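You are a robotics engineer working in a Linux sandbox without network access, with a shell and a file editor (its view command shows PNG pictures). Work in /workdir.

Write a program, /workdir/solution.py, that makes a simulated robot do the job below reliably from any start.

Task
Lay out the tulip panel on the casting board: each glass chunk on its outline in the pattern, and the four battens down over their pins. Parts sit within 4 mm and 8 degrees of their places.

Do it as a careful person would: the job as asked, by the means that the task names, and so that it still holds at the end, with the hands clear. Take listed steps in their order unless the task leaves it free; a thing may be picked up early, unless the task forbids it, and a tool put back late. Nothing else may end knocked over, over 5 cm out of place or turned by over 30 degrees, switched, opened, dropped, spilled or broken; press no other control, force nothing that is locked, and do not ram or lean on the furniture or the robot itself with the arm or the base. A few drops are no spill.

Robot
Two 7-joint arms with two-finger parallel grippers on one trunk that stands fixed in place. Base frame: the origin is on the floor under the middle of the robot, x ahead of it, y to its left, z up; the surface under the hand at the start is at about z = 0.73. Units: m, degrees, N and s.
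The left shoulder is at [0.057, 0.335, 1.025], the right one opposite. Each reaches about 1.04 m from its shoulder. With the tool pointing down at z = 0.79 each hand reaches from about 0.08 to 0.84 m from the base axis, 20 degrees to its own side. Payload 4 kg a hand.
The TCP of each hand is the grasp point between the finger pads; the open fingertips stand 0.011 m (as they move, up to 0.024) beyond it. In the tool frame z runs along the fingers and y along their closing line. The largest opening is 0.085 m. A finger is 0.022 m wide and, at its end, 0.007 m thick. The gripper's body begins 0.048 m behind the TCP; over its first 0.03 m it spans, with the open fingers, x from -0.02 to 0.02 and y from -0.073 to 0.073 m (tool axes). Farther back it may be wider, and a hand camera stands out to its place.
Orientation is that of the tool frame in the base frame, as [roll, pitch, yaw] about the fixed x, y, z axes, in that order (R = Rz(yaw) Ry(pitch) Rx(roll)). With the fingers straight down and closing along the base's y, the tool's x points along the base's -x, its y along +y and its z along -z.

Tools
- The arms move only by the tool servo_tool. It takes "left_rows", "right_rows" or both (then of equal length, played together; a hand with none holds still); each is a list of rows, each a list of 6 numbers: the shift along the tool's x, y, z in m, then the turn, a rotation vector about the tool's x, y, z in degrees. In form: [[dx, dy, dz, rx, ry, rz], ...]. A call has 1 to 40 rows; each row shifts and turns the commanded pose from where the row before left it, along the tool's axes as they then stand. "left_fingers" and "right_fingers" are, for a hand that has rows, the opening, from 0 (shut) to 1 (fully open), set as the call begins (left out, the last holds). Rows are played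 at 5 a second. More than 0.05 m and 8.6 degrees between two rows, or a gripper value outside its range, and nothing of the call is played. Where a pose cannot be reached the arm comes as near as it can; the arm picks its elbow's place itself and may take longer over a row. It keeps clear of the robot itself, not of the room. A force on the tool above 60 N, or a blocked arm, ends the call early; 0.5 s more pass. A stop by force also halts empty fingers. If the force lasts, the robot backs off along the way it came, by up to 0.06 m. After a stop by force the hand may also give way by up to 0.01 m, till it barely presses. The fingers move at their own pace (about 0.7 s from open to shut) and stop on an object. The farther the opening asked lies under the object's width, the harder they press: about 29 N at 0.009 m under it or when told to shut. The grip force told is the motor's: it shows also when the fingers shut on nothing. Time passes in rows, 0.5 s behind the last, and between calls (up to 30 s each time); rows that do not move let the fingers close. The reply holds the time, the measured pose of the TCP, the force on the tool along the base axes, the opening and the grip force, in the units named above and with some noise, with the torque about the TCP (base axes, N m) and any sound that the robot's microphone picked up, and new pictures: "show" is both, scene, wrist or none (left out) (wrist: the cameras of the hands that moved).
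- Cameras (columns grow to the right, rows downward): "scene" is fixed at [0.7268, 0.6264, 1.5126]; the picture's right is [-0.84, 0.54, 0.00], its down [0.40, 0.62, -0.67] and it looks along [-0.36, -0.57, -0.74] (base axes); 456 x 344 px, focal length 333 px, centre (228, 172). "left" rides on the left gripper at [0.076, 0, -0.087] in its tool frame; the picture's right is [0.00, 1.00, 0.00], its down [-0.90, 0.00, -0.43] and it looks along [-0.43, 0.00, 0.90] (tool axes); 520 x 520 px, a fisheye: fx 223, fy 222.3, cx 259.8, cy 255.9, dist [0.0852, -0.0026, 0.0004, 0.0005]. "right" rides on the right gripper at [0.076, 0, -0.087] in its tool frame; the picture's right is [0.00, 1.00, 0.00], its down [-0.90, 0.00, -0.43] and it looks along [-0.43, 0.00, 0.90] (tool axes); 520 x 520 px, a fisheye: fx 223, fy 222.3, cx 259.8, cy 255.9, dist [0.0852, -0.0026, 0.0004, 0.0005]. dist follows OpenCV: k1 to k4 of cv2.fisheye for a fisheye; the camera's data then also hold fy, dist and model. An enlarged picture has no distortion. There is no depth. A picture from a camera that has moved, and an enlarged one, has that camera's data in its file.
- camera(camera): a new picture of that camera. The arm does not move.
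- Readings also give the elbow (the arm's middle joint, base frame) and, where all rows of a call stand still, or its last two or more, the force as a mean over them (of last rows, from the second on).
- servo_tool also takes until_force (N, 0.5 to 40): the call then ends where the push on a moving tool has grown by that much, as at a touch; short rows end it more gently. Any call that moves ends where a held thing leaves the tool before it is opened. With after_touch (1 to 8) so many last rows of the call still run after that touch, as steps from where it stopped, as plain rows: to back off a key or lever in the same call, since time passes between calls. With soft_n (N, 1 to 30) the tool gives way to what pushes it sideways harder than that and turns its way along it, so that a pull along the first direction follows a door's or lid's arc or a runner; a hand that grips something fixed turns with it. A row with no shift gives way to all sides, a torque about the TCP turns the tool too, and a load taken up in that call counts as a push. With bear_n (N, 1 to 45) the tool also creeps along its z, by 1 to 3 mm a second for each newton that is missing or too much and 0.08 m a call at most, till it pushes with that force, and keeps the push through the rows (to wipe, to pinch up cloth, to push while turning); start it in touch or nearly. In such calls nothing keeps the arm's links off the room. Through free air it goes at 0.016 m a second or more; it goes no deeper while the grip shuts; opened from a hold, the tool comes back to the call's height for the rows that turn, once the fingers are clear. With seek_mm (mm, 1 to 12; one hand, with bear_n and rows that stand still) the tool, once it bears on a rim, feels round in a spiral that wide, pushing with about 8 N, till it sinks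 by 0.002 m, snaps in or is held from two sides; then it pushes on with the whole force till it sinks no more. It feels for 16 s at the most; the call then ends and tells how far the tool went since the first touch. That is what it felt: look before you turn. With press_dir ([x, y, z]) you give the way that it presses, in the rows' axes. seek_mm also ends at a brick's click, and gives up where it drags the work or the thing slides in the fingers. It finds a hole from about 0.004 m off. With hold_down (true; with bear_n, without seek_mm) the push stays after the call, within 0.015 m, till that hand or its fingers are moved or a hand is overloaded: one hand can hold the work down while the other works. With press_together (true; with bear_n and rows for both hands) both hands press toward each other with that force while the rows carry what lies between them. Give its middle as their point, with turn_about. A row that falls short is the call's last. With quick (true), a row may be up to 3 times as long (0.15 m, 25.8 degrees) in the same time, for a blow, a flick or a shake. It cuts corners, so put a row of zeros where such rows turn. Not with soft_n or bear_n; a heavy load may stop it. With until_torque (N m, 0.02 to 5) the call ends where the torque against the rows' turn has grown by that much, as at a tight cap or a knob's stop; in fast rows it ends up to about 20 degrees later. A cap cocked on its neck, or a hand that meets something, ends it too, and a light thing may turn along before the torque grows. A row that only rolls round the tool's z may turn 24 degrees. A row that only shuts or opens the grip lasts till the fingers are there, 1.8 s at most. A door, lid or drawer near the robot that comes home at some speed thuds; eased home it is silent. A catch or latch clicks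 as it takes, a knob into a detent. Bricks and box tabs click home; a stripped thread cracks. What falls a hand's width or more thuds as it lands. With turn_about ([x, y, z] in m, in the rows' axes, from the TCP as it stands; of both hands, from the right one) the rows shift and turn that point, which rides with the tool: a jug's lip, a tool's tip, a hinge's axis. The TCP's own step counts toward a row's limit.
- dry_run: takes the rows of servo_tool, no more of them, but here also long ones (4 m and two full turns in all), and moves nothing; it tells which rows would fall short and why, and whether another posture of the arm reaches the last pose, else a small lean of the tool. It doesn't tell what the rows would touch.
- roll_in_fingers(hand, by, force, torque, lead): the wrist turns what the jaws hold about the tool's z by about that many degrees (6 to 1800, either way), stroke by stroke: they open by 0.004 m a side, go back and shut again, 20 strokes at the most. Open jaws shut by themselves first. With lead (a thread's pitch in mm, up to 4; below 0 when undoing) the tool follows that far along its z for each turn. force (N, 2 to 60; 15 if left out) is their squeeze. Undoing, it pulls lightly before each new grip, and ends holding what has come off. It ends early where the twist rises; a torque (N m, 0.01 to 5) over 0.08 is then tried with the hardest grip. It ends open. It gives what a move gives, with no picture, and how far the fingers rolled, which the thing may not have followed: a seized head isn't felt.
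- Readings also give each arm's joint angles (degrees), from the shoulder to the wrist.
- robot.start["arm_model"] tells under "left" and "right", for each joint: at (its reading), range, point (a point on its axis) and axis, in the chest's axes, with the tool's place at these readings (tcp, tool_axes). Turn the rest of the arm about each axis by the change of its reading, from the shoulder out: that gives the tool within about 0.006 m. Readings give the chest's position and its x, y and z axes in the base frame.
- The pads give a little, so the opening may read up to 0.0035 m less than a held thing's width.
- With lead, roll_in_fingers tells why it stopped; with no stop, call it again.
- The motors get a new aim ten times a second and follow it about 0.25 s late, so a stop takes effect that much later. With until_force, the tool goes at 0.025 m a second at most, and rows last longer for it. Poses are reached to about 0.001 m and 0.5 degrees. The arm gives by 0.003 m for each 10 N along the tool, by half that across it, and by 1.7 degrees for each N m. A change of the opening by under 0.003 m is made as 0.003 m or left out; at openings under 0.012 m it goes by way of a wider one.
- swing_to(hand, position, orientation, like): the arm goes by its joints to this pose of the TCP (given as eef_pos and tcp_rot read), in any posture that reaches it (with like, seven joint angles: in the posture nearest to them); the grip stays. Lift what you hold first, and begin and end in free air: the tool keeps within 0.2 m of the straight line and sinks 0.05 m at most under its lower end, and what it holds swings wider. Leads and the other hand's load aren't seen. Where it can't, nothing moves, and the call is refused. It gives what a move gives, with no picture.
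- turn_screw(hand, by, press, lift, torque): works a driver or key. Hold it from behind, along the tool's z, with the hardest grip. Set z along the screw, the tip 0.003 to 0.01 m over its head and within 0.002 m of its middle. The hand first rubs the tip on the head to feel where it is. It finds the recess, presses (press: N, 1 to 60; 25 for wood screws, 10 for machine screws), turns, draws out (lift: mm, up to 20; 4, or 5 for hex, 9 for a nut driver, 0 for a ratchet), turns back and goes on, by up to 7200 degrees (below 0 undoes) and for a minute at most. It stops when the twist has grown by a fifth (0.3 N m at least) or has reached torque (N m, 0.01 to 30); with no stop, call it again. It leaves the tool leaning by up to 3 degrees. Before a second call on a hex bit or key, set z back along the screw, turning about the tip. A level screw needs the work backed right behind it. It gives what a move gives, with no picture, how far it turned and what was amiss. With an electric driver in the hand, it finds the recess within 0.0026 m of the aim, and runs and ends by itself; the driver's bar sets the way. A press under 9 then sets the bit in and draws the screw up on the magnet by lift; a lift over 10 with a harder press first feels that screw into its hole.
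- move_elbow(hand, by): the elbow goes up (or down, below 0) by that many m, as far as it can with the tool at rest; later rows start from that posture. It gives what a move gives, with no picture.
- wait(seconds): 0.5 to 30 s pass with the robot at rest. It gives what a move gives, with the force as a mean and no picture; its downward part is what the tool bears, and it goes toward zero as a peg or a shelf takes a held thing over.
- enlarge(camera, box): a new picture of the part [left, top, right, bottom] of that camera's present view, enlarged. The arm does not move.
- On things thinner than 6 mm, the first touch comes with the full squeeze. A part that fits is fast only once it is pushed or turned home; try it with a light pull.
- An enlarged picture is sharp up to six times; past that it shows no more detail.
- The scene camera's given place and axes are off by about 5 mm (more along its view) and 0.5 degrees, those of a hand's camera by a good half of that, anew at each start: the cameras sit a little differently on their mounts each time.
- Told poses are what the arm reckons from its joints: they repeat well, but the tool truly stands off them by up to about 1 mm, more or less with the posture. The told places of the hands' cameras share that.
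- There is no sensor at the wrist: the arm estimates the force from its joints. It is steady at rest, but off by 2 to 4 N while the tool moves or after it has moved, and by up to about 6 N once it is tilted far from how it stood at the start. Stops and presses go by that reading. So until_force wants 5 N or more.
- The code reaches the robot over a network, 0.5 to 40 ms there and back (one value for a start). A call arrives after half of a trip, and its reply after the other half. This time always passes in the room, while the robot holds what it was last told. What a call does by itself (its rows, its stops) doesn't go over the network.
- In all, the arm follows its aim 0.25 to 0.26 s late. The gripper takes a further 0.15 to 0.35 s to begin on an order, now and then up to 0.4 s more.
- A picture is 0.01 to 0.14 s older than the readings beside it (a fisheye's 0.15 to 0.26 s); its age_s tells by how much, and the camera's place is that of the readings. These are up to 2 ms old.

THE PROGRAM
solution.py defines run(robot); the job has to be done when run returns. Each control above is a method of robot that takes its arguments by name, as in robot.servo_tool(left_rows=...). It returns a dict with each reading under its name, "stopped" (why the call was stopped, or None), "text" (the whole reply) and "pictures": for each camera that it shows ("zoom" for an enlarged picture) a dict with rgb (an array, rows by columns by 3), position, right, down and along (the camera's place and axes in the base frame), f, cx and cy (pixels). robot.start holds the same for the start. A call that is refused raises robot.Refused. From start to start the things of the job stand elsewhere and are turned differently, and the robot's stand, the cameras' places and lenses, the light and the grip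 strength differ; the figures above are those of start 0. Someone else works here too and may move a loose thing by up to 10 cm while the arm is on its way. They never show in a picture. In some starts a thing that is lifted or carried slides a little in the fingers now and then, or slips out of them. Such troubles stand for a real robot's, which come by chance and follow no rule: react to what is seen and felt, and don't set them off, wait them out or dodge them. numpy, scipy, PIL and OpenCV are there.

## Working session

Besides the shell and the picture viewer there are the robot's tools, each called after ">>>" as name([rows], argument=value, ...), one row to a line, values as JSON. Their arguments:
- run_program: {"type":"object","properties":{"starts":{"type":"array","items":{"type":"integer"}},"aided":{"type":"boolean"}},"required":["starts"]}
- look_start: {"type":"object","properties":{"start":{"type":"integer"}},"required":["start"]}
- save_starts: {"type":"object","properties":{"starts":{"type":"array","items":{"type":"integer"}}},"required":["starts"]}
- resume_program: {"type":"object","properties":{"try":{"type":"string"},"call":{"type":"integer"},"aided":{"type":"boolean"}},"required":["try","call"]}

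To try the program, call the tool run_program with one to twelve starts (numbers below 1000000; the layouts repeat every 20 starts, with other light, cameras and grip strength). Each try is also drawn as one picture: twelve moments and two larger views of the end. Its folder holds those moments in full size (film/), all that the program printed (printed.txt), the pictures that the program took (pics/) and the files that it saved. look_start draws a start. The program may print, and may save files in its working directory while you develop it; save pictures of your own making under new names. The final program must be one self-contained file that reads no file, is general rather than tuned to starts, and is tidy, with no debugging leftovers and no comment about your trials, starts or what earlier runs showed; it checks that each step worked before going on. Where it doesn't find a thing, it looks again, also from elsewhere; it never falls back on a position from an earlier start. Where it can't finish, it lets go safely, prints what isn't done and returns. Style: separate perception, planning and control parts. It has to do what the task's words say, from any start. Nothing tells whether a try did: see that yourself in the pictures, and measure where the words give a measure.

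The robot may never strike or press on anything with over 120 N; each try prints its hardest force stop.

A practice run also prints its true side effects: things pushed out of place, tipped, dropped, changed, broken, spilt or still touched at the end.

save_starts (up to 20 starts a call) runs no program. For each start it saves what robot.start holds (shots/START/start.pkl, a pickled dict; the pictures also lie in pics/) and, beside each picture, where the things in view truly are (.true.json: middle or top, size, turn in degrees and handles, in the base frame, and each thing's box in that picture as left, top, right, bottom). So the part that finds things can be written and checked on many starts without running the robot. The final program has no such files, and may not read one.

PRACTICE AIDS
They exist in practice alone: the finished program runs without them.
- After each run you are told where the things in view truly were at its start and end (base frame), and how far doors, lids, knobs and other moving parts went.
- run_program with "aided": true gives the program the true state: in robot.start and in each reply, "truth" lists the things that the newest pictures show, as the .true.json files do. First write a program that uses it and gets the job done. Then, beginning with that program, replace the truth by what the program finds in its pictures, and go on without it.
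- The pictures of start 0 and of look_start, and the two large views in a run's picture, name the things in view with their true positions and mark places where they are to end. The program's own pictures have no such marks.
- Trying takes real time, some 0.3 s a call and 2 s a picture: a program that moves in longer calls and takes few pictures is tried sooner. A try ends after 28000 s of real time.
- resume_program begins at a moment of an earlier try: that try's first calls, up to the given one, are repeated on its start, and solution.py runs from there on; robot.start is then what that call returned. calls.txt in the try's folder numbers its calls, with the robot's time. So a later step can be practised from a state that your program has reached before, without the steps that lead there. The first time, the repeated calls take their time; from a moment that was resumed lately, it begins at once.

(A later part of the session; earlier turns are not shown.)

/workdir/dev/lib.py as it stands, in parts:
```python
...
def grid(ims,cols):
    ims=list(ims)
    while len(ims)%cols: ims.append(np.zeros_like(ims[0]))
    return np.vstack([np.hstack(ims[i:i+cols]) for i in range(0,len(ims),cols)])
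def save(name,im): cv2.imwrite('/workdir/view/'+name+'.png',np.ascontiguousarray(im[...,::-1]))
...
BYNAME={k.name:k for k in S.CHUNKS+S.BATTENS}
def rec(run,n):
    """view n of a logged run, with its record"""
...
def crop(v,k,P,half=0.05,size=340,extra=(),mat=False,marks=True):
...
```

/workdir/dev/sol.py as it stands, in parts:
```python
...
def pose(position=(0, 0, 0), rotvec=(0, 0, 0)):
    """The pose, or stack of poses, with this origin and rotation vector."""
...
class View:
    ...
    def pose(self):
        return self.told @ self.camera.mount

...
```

View /workdir/view/a.png

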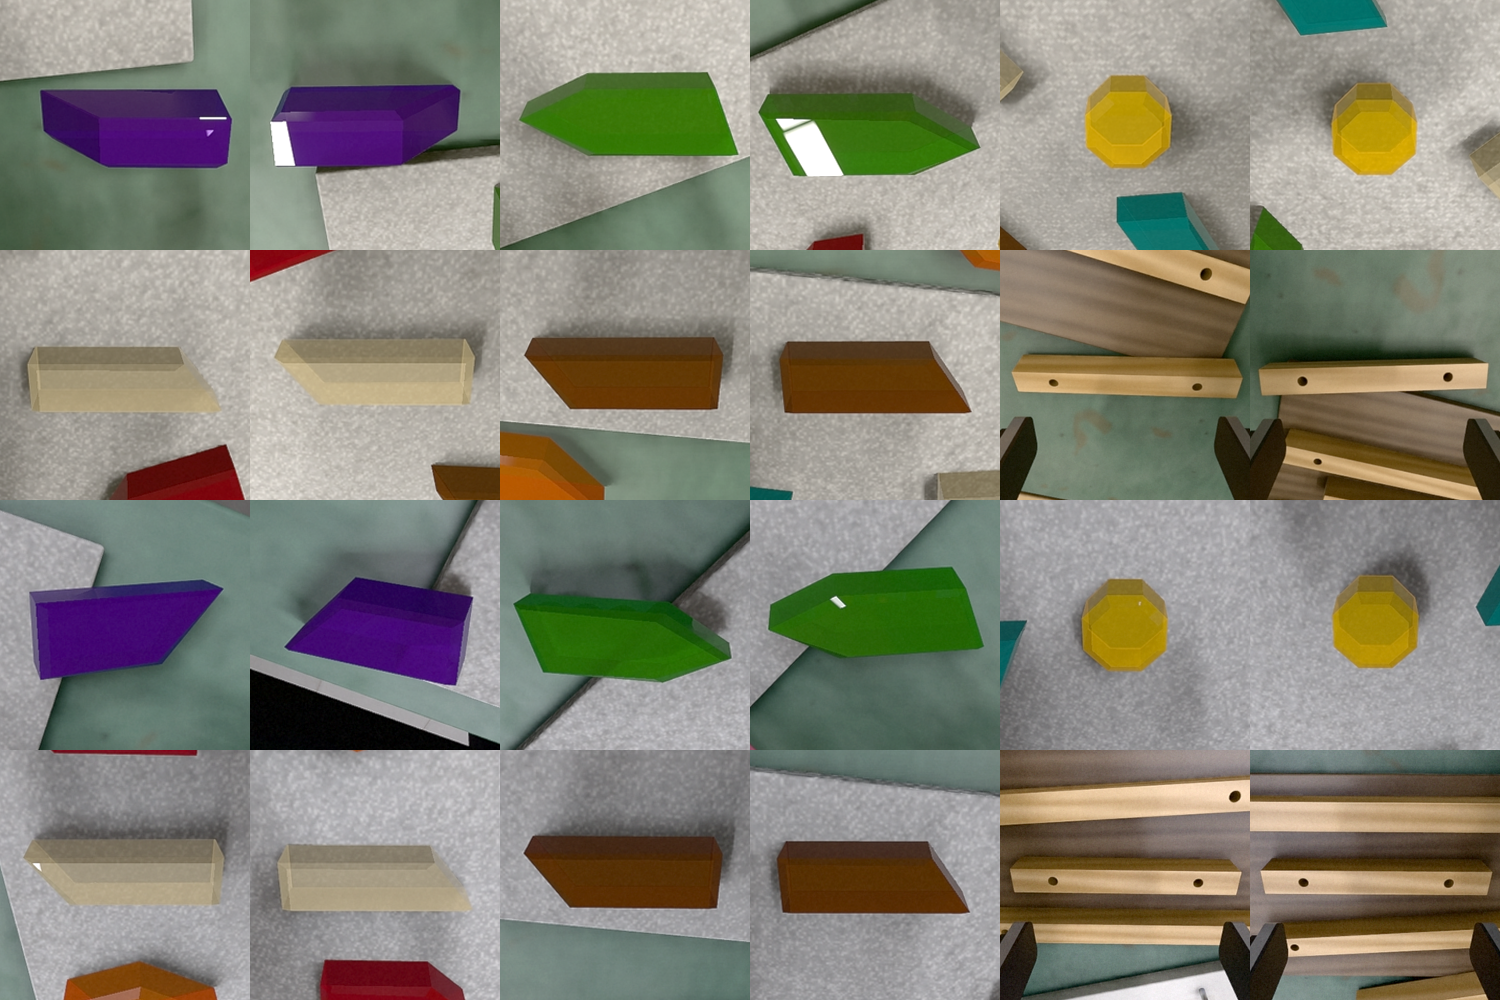

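```bash
cd /workdir; grep -n "LAY\|confirm\|find \|board" runs/011_start1/log.txt | sed -n 1,400p | cut -c1-150 | awk 'NR>14' | head -120
```

```text
19:  176 r  98 c30    find brown chunk v12,13,14 0.58 at[487 199 749] t1/0 err[ 0.1 -1.1 -2.1] y1
20:  180 r  98 c30    find purple chunk v12,13,14 0.83 at[383 392 749] t2/0 err[-1.2  0.4 -2.4] y1
21:  180 r  98 c30  LAY pink chunk 1
22:  207 r 136 c34    find pink chunk v15,16 0.87 at[582 383 751] t0/0 err[-0.5  0.3  0. ] y0
24:  222 r 150 c36    confirm pink chunk v17 0.76 moved [-4.8 -2.1  0. ] at[577 381 751] t0/0 err[-5.2 -1.8  0. ] y-0 
26:  234 r 162 c41    board v18 [492.2  -4.7 748.8] y-88.33 err[ 1.2 -1.7]
28:  245 r 171 c46    board v19 [491.2  -4.4 747.7] y-88.92 err[ 0.2 -1.4]
29:  245 r 171 c46    NOT confirmed pink chunk v19 0.76 moved [0. 0. 0.] at[532  41 758] t0/0 err[ 6.  -0.9 -1.1] y-0 home 1.0 0.4
30:  259 r 180 c50    find pink chunk v20,21 0.61 at[526  41 757] t3/0 err[-0.6 -0.9 -1.9] y0
31:  259 r 180 c50  LAY pink chunk 2
32:  273 r 190 c54    find pink chunk v22,23 0.59 at[526  41 757] t3/0 err[-0.6 -0.8 -2.1] y0
34:  279 r 198 c56    confirm pink chunk v24 0.56 moved [-0.7 -0.5  0. ] at[525  40 757] t3/0 err[-1.2 -1.4 -2.1] y-1 home 6.9 3.5
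36:  288 r 206 c61    board v25 [492.   -4.  748.3] y-88.82 err[ 1. -1.]
38:  298 r 215 c66    board v26 [491.4  -4.6 747.7] y-88.89 err[ 0.4 -1.6]
39:  298 r 215 c66    confirm pink chunk v26 0.56 moved [1.4 0.2 0. ] at[534  41 758] t0/0 err[-0.6 -0.9 -0.6] y-2 home 1.9 1.7
40:  298 r 215 c66  LAY orange chunk 1
41:  311 r 224 c70    find orange chunk v27,28 0.83 at[374 197 749] t2/0 err[-0.8 -0.6 -1.7] y0
43:  322 r 232 c72    confirm orange chunk v29 0.73 moved [ 0.9 -0.3  0. ] at[374 197 749] t2/0 err[ 0.  -0.9 -1.7] y1 
45:  333 r 242 c77    board v30 [490.9  -4.8 747.6] y-88.71 err[-0.1 -1.8]
47:  343 r 252 c82    board v31 [490.9  -4.5 747.3] y-88.82 err[-0.1 -1.5]
48:  343 r 252 c82    confirm orange chunk v31 0.67 moved [ 0.7 -0.5  0. ] at[534 -49 759] t0/0 err[-0.1 -1.1 -0.3] y1 home 1.4 0.7
49:  343 r 252 c82  LAY red chunk 1
50:  353 r 261 c86    find red chunk v32,33 0.85 at[382 327 749] t1/0 err[-0.3 -0.  -2.1] y0
52:  361 r 269 c88    confirm red chunk v34 0.78 moved [0.1 0.1 0. ] at[382 327 749] t1/0 err[-0.3  0.1 -2.1] y0 
54:  373 r 282 c93    board v35 [491.3  -4.6 748. ] y-88.83 err[ 0.3 -1.6]
56:  383 r 292 c98    board v36 [490.7  -4.6 747.2] y-88.83 err[-0.3 -1.6]
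57:  383 r 292 c98    confirm red chunk v36 0.79 moved [-0.8 -0.7  0. ] at[531  -5 758] t0/0 err[ 0.1 -0.7 -0.8] y1 home 1.2 0.3
58:  383 r 292 c98  LAY blue chunk 1
59:  396 r 301 c102   find blue chunk v37,38 0.86 at[592 198 751] t0/0 err[-0.4 -0.7 -0. ] y-1
61:  408 r 310 c104   confirm blue chunk v39 0.77 moved [-0.7  0.7  0. ] at[591 199 751] t0/0 err[-1.1 -0.  -0. ] y0 
63:  419 r 319 c109   board v40 [489.2  -4.4 747.6] y-88.91 err[-1.8 -1.4]
65:  429 r 329 c114   board v41 [490.4  -3.5 748.4] y-88.77 err[-0.6 -0.5]
66:  429 r 329 c114   confirm blue chunk v41 0.66 moved [-1.1 -0.7  0. ] at[538  84 760] t0/0 err[-0.9  0.4  0.8] y0 home 1.3 0.1
67:  429 r 329 c114 LAY yellow chunk 1
68:  438 r 337 c118   find yellow chunk v42,43 0.70 at[482 295 751] t0/0 err[-0.6 -0.   0. ] y0
70:  453 r 349 c120   confirm yellow chunk v44 0.64 moved [-0.1 -0.6  0. ] at[482 294 751] t0/0 err[-0.8 -0.6  0. ] y-0 
72:  464 r 360 c125   board v45 [490.2  -5.7 749. ] y-88.87 err[-0.8 -2.7]
74:  474 r 369 c130   board v46 [490.   -4.9 747.6] y-88.81 err[-1.  -1.9]
75:  474 r 369 c130   confirm yellow chunk v46 0.65 moved [-1.2  0.1  0. ] at[552 -91 758] t0/0 err[-1.1 -0.3 -1.4] y0 home 1.0 0.0
76:  474 r 369 c130 LAY cream chunk 1
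77:  485 r 378 c134   find cream chunk v47,48 0.85 at[435 249 751] t0/0 err[-0.3 -0.3  0. ] y0
79:  493 r 386 c136   confirm cream chunk v49 0.72 moved [ 1.4 -0.2  0. ] at[436 249 751] t0/0 err[ 1.1 -0.5  0. ] y1 
81:  508 r 399 c141   board v50 [489.5  -3.4 747.8] y-88.68 err[-1.5 -0.4]
83:  518 r 408 c146   board v51 [489.9  -3.6 747.5] y-88.76 err[-1.1 -0.6]
84:  519 r 408 c146   confirm cream chunk v51 0.52 moved [-0.7 -0.3  0. ] at[452  -4 759] t0/0 err[-0.4 -0.5 -0.3] y0 home 0.8 0.2
85:  519 r 408 c146 LAY green chunk 1
86:  536 r 423 c151   find green chunk v52,53 0.76 at[466 399 750] t1/0 err[-0.1  0.3 -1.5] y-0
88:  546 r 432 c153   confirm green chunk v54 0.89 moved [-1.4 -0.6  0. ] at[465 399 750] t1/0 err[-1.5 -0.2 -1.5] y-0 
90:  566 r 445 c158   board v55 [491.   -3.1 747.5] y-88.92 err[-0.  -0.1]
92:  579 r 454 c163   board v56 [491.3  -3.1 747.7] y-88.83 err[ 0.3 -0.1]
93:  579 r 454 c163   confirm green chunk v56 0.85 moved [-0.7 -0.7  0. ] at[469  52 759] t0/0 err[0.3 0.7 0.2] y1 home 1.4 0.7
94:  579 r 454 c163 LAY teal chunk 1
95:  593 r 463 c167   find teal chunk v57,58 0.89 at[572 274 751] t0/0 err[-0.4  0.2 -0. ] y0
97:  602 r 472 c169   confirm teal chunk v59 0.88 moved [-1.3 -1.2  0. ] at[571 273 751] t0/0 err[-1.7 -1.  -0. ] y0 
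99:  615 r 482 c174   board v60 [489.8  -5.2 747.8] y-88.70 err[-1.2 -2.2]
101:  627 r 491 c179   board v61 [490.5  -5.1 747.2] y-88.83 err[-0.5 -2.1]
102:  627 r 491 c179   confirm teal chunk v61 0.83 moved [-1.9  0.8  0. ] at[471 -60 758] t0/0 err[-0.2 -1.9 -0.6] y1 home 1.9 0.4
103:  627 r 491 c179 LAY brown chunk 1
104:  639 r 500 c183   find brown chunk v62,63 0.52 at[486 199 749] t2/0 err[-0.4 -0.6 -2.3] y0
106:  649 r 508 c185   confirm brown chunk v64 0.60 moved [-0.1 -0.6  0. ] at[486 199 749] t2/0 err[-0.5 -1.3 -2.3] y1 
108:  660 r 518 c190   board v65 [490.7  -2.9 748.5] y-88.82 err[-0.3  0.1]
110:  672 r 528 c195   board v66 [491.   -2.6 748.2] y-88.86 err[0.  0.4]
111:  672 r 528 c195   confirm brown chunk v66 0.36 moved [-0.9  2.9  0. ] at[422  68 759] t0/0 err[-0.2  1.4 -0.3] y0 home 3.4 0.2
112:  672 r 528 c195 LAY brown chunk 2
113:  683 r 537 c199   find brown chunk v67,68 0.33 at[421  59 756] t80/0 err[-1.7 -0.5 -3.3] y-180
116:  697 r 550 c205   confirm pink chunk v69,70,71 0.59 moved [ 0.9 -5.4  0. ] at[534  38 759] t0/0 err[ 0.8 -1.2 -0.1] y0 home 6.0 1.8
117:  697 r 550 c205   confirm orange chunk v69,70,71 0.76 moved [-0.2 -2.1  0. ] at[534 -49 760] t0/0 err[-0.2 -0.4  0.6] y-0 home 2.9 0.6
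118:  697 r 550 c205   confirm red chunk v69,70,71 0.83 moved [-0.7 -1.6  0. ] at[531  -4 759] t0/0 err[-0.2 -0.3  0.2] y1 home 2.9 0.7
119:  697 r 550 c205   confirm blue chunk v69,70,71 0.69 moved [ 0.5 -1.7  0. ] at[540  83 760] t0/0 err[ 0.3 -0.6  0.6] y0 home 2.9 0.0
120:  697 r 550 c205   confirm cream chunk v69,70,71 0.55 moved [-1.  -1.1  0. ] at[453  -4 759] t0/0 err[-0.2 -0.6  0.4] y-1 home 2.1 0.7
121:  697 r 550 c205   confirm green chunk v69,70,71 0.67 moved [-1.3 -1.7  0. ] at[467  50 760] t0/0 err[-1.1 -0.5  0.7] y0 home 3.5 0.1
122:  697 r 550 c205   confirm teal chunk v69,70,71 0.71 moved [-0.7 -1.5  0. ] at[471 -59 759] t0/0 err[-0.5 -0.9  0.4] y-1 home 3.0 0.7
123:  700 r 550 c205   find brown chunk v69,70,71 0.40 at[ 546 -176  759] t0/0 err[ 119.6 -239.9   -0. ] y-89
125:  722 r 571 c213   find brown chunk v72,73 0.20 at[ 594 -191  739] t115/0 err[ 166.8 -254.3  -19.6] y-90
128:  738 r 586 c219   confirm orange chunk v74,75,76 0.83 moved [1.4 0.6 0. ] at[535 -49 760] t0/0 err[1.3 0.2 0.6] y-0 home 3.2 0.8
129:  738 r 586 c219   confirm yellow chunk v74,75,76 0.74 moved [ 1.3 -1.5  0. ] at[554 -91 758] t0/0 err[ 1.1  0.3 -0.8] y4 home 2.1 3.5
130:  738 r 586 c219   confirm teal chunk v74,75,76 0.86 moved [1.2 1.  0. ] at[472 -58 759] t0/0 err[0.8 0.1 0.4] y1 home 1.5 0.5
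131:  738 r 586 c219   confirm long batten v74,75,76 0.89 moved [-0.9  0.5  0. ] at[ 488 -212  752] t0/0 err[0.5 0.4 0. ] y0 
132:  738 r 586 c219   confirm long batten v74,75,76 0.90 moved [-1.2  0.8  0. ] at[ 492 -311  752] t0/0 err[0.2 0.7 0. ] y0 
133:  742 r 586 c219   find brown chunk v74,75,76 0.60 at[424  60 756] t84/0 err[ 1.  -7.  -2.5] y0
134:  765 r 608 c224   find brown chunk v77,78 0.25 at[422  67 757] t2/0 err[-0.6 -0.2 -2.2] y0
137:  765 r 608 c224 LAY pink chunk 3
138:  779 r 619 c228   find pink chunk v79,80 0.66 at[533  38 759] t0/0 err[-0.3 -1.4 -0. ] y0
145:  853 r 619 c228 LAY orange chunk 2
146:  883 r 662 c233   find orange chunk v81,82 0.84 at[535 -48 759] t0/0 err[0.8 0.6 0. ] y-0
153:  955 r 662 c233 LAY red chunk 2
154:  978 r 699 c237   find red chunk v83,84 0.87 at[532  -4 759] t0/0 err[ 0.9  0.5 -0. ] y0
155:  978 r 699 c237 LAY blue chunk 2
156:  992 r 715 c242   find blue chunk v85,86 0.79 at[539  84 756] t3/0 err[-0.3  0.2 -2.6] y0
158: 1002 r 728 c244   confirm blue chunk v87 0.75 moved [0.9 0.4 0. ] at[540  85 756] t3/0 err[ 0.6  0.6 -2.6] y0 home 3.2 2.7
160: 1009 r 736 c249   board v88 [490.6  -2.9 747.4] y-88.75 err[-0.4  0.1]
162: 1019 r 745 c254   board v89 [490.1  -3.6 748. ] y-88.74 err[-0.9 -0.6]
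163: 1019 r 745 c254   confirm blue chunk v89 0.69 moved [-1.4  0.2  0. ] at[537  85 760] t0/0 err[-1.  -0.5  0.5] y0 home 1.4 0.2
164: 1019 r 745 c254 LAY green chunk 2
165: 1029 r 753 c258   find green chunk v90,91 0.73 at[468  51 758] t1/0 err[-0.8 -0.3 -1.3] y0
166: 1029 r 753 c258 LAY brown chunk 3
169: 1041 r 768 c264   confirm pink chunk v92,93,94 0.56 moved [1.9 1.3 0. ] at[534  38 759] t0/0 err[ 0.6 -1.  -0.2] y-0 home 5.4 2.3
170: 1041 r 768 c264   confirm orange chunk v92,93,94 0.77 moved [-0.3  0.1  0. ] at[534 -49 759] t0/0 err[-0.2 -0.2 -0.2] y-0 home 2.3 0.5
171: 1042 r 768 c264   confirm red chunk v92,93,94 0.84 moved [-0.3  0.3  0. ] at[530  -4 759] t0/0 err[-0.3 -0.  -0.2] y1 home 1.5 0.7
172: 1042 r 768 c264   confirm blue chunk v92,93,94 0.70 moved [ 1.6 -1.   0. ] at[539  84 760] t0/0 err[ 0.5 -1.4  0.5] y-1 home 1.1 1.0
173: 1042 r 768 c264   confirm cream chunk v92,93,94 0.59 moved [0.9 1.9 0. ] at[453  -3 759] t0/0 err[-0.2  0.2  0.1] y-1 home 1.1 0.9
174: 1042 r 768 c264   confirm green chunk v92,93,94 0.70 moved [0.4 0.3 0. ] at[468  51 758] t1/0 err[-0.4 -0.  -1.3] y1 home 1.9 1.2
175: 1042 r 768 c264   confirm teal chunk v92,93,94 0.68 moved [-0.4  0.3  0. ] at[471 -59 759] t0/0 err[-0.5 -0.6  0.1] y-0 home 1.9 0.7
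176: 1045 r 768 c264   find brown chunk v92,93,94 0.40 at[ 551 -176  759] t0/0 err[ 124.2 -239.2   -0. ] y-90
177: 1060 r 786 c269   find brown chunk v95,96 0.19 at[ 591 -189  743] t114/0 err[ 164.5 -251.8  -15.2] y-88
180: 1072 r 801 c275   confirm orange chunk v97,98,99 0.84 moved [1.7 0.5 0. ] at[536 -49 759] t0/0 err[ 1.5  0.3 -0.2] y-1 home 3.6 0.1
181: 1072 r 801 c275   confirm yellow chunk v97,98,99 0.74 moved [0.4 0.9 0. ] at[554 -91 758] t0/0 err[ 0.8  0.4 -1. ] y3 home 2.1 3.1
182: 1072 r 801 c275   confirm teal chunk v97,98,99 0.88 moved [1.7 0.6 0. ] at[473 -58 759] t0/0 err[1.3 0.  0.1] y0 home 0.6 0.0
183: 1072 r 801 c275   confirm long batten v97,98,99 0.90 moved [ 0.1 -0.   0. ] at[ 489 -212  752] t0/0 err[0.6 0.4 0. ] y0 
184: 1072 r 801 c275   confirm long batten v97,98,99 0.90 moved [-0.  -0.1  0. ] at[ 492 -311  752] t0/0 err[0.2 0.6 0. ] y0 
185: 1075 r 801 c275   find brown chunk v97,98,99 0.51 at[426  59 759] t180/0 err[3.6 0.1 0. ] y179
186: 1090 r 819 c280   find brown chunk v100,101 0.34 at[423  67 756] t80/0 err[-0.1 -0.3 -3.5] y0
189: 1104 r 838 c286   confirm pink chunk v102,103,104 0.54 moved [ 0.5 -0.2  0. ] at[534  38 759] t0/0 err[ 1.1 -1.2 -0.2] y0 home 5.9 1.9
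190: 1104 r 838 c286   confirm orange chunk v102,103,104 0.78 moved [-1.3 -0.3  0. ] at[534 -49 759] t0/0 err[ 0.2  0.  -0.2] y-0 home 2.6 0.3
191: 1105 r 838 c286   confirm red chunk v102,103,104 0.89 moved [ 0.5 -0.1  0. ] at[531  -4 759] t0/0 err[ 0.2 -0.1 -0.2] y0 home 1.5 0.1
192: 1105 r 838 c286   confirm blue chunk v102,103,104 0.73 moved [0.3 0.4 0. ] at[539  85 760] t0/0 err[ 0.9 -1.   0.5] y-1 home 1.0 1.2
193: 1105 r 838 c286   confirm cream chunk v102,103,104 0.61 moved [ 0.3 -0.   0. ] at[453  -3 759] t0/0 err[0.1 0.1 0.1] y-0 home 0.8 0.6
194: 1105 r 838 c286   confirm green chunk v102,103,104 0.73 moved [ 0.3 -0.2  0. ] at[468  51 758] t1/0 err[-0.1 -0.2 -1.3] y0 home 2.0 1.1
195: 1105 r 838 c286   confirm teal chunk v102,103,104 0.75 moved [-1.4 -0.6  0. ] at[472 -59 759] t0/0 err[-0.1 -0.6  0.1] y-0 home 1.5 0.5
196: 1107 r 838 c286   find brown chunk v102,103,104 0.36 at[ 556 -176  759] t0/0 err[ 129.  -240.1   -0. ] y-88
```

```bash
cd /workdir/dev; cat > t1.py <<'E'
from lib import *
ims=[]
for name,nums in [('pink',(20,21,79,80)),('brown',(67,68,77,78)),('orange',(81,82)),('red',(83,84)),('blue',(85,86)),('green',(90,91)),('cream',(51,69)),('yellow',(46,74))]:
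    for n in nums:
        v=rec('011_start1',n); t=[t for t in v.d['truth'] if t['name']==name+' glass chunk'][0]
        ims.append(crop(v,BYNAME[name+' chunk'],S.pose(t['centre']),0.05,300,marks=False))
save('a',grid(ims,5))
E
python t1.py
```

```text
(no output)
```

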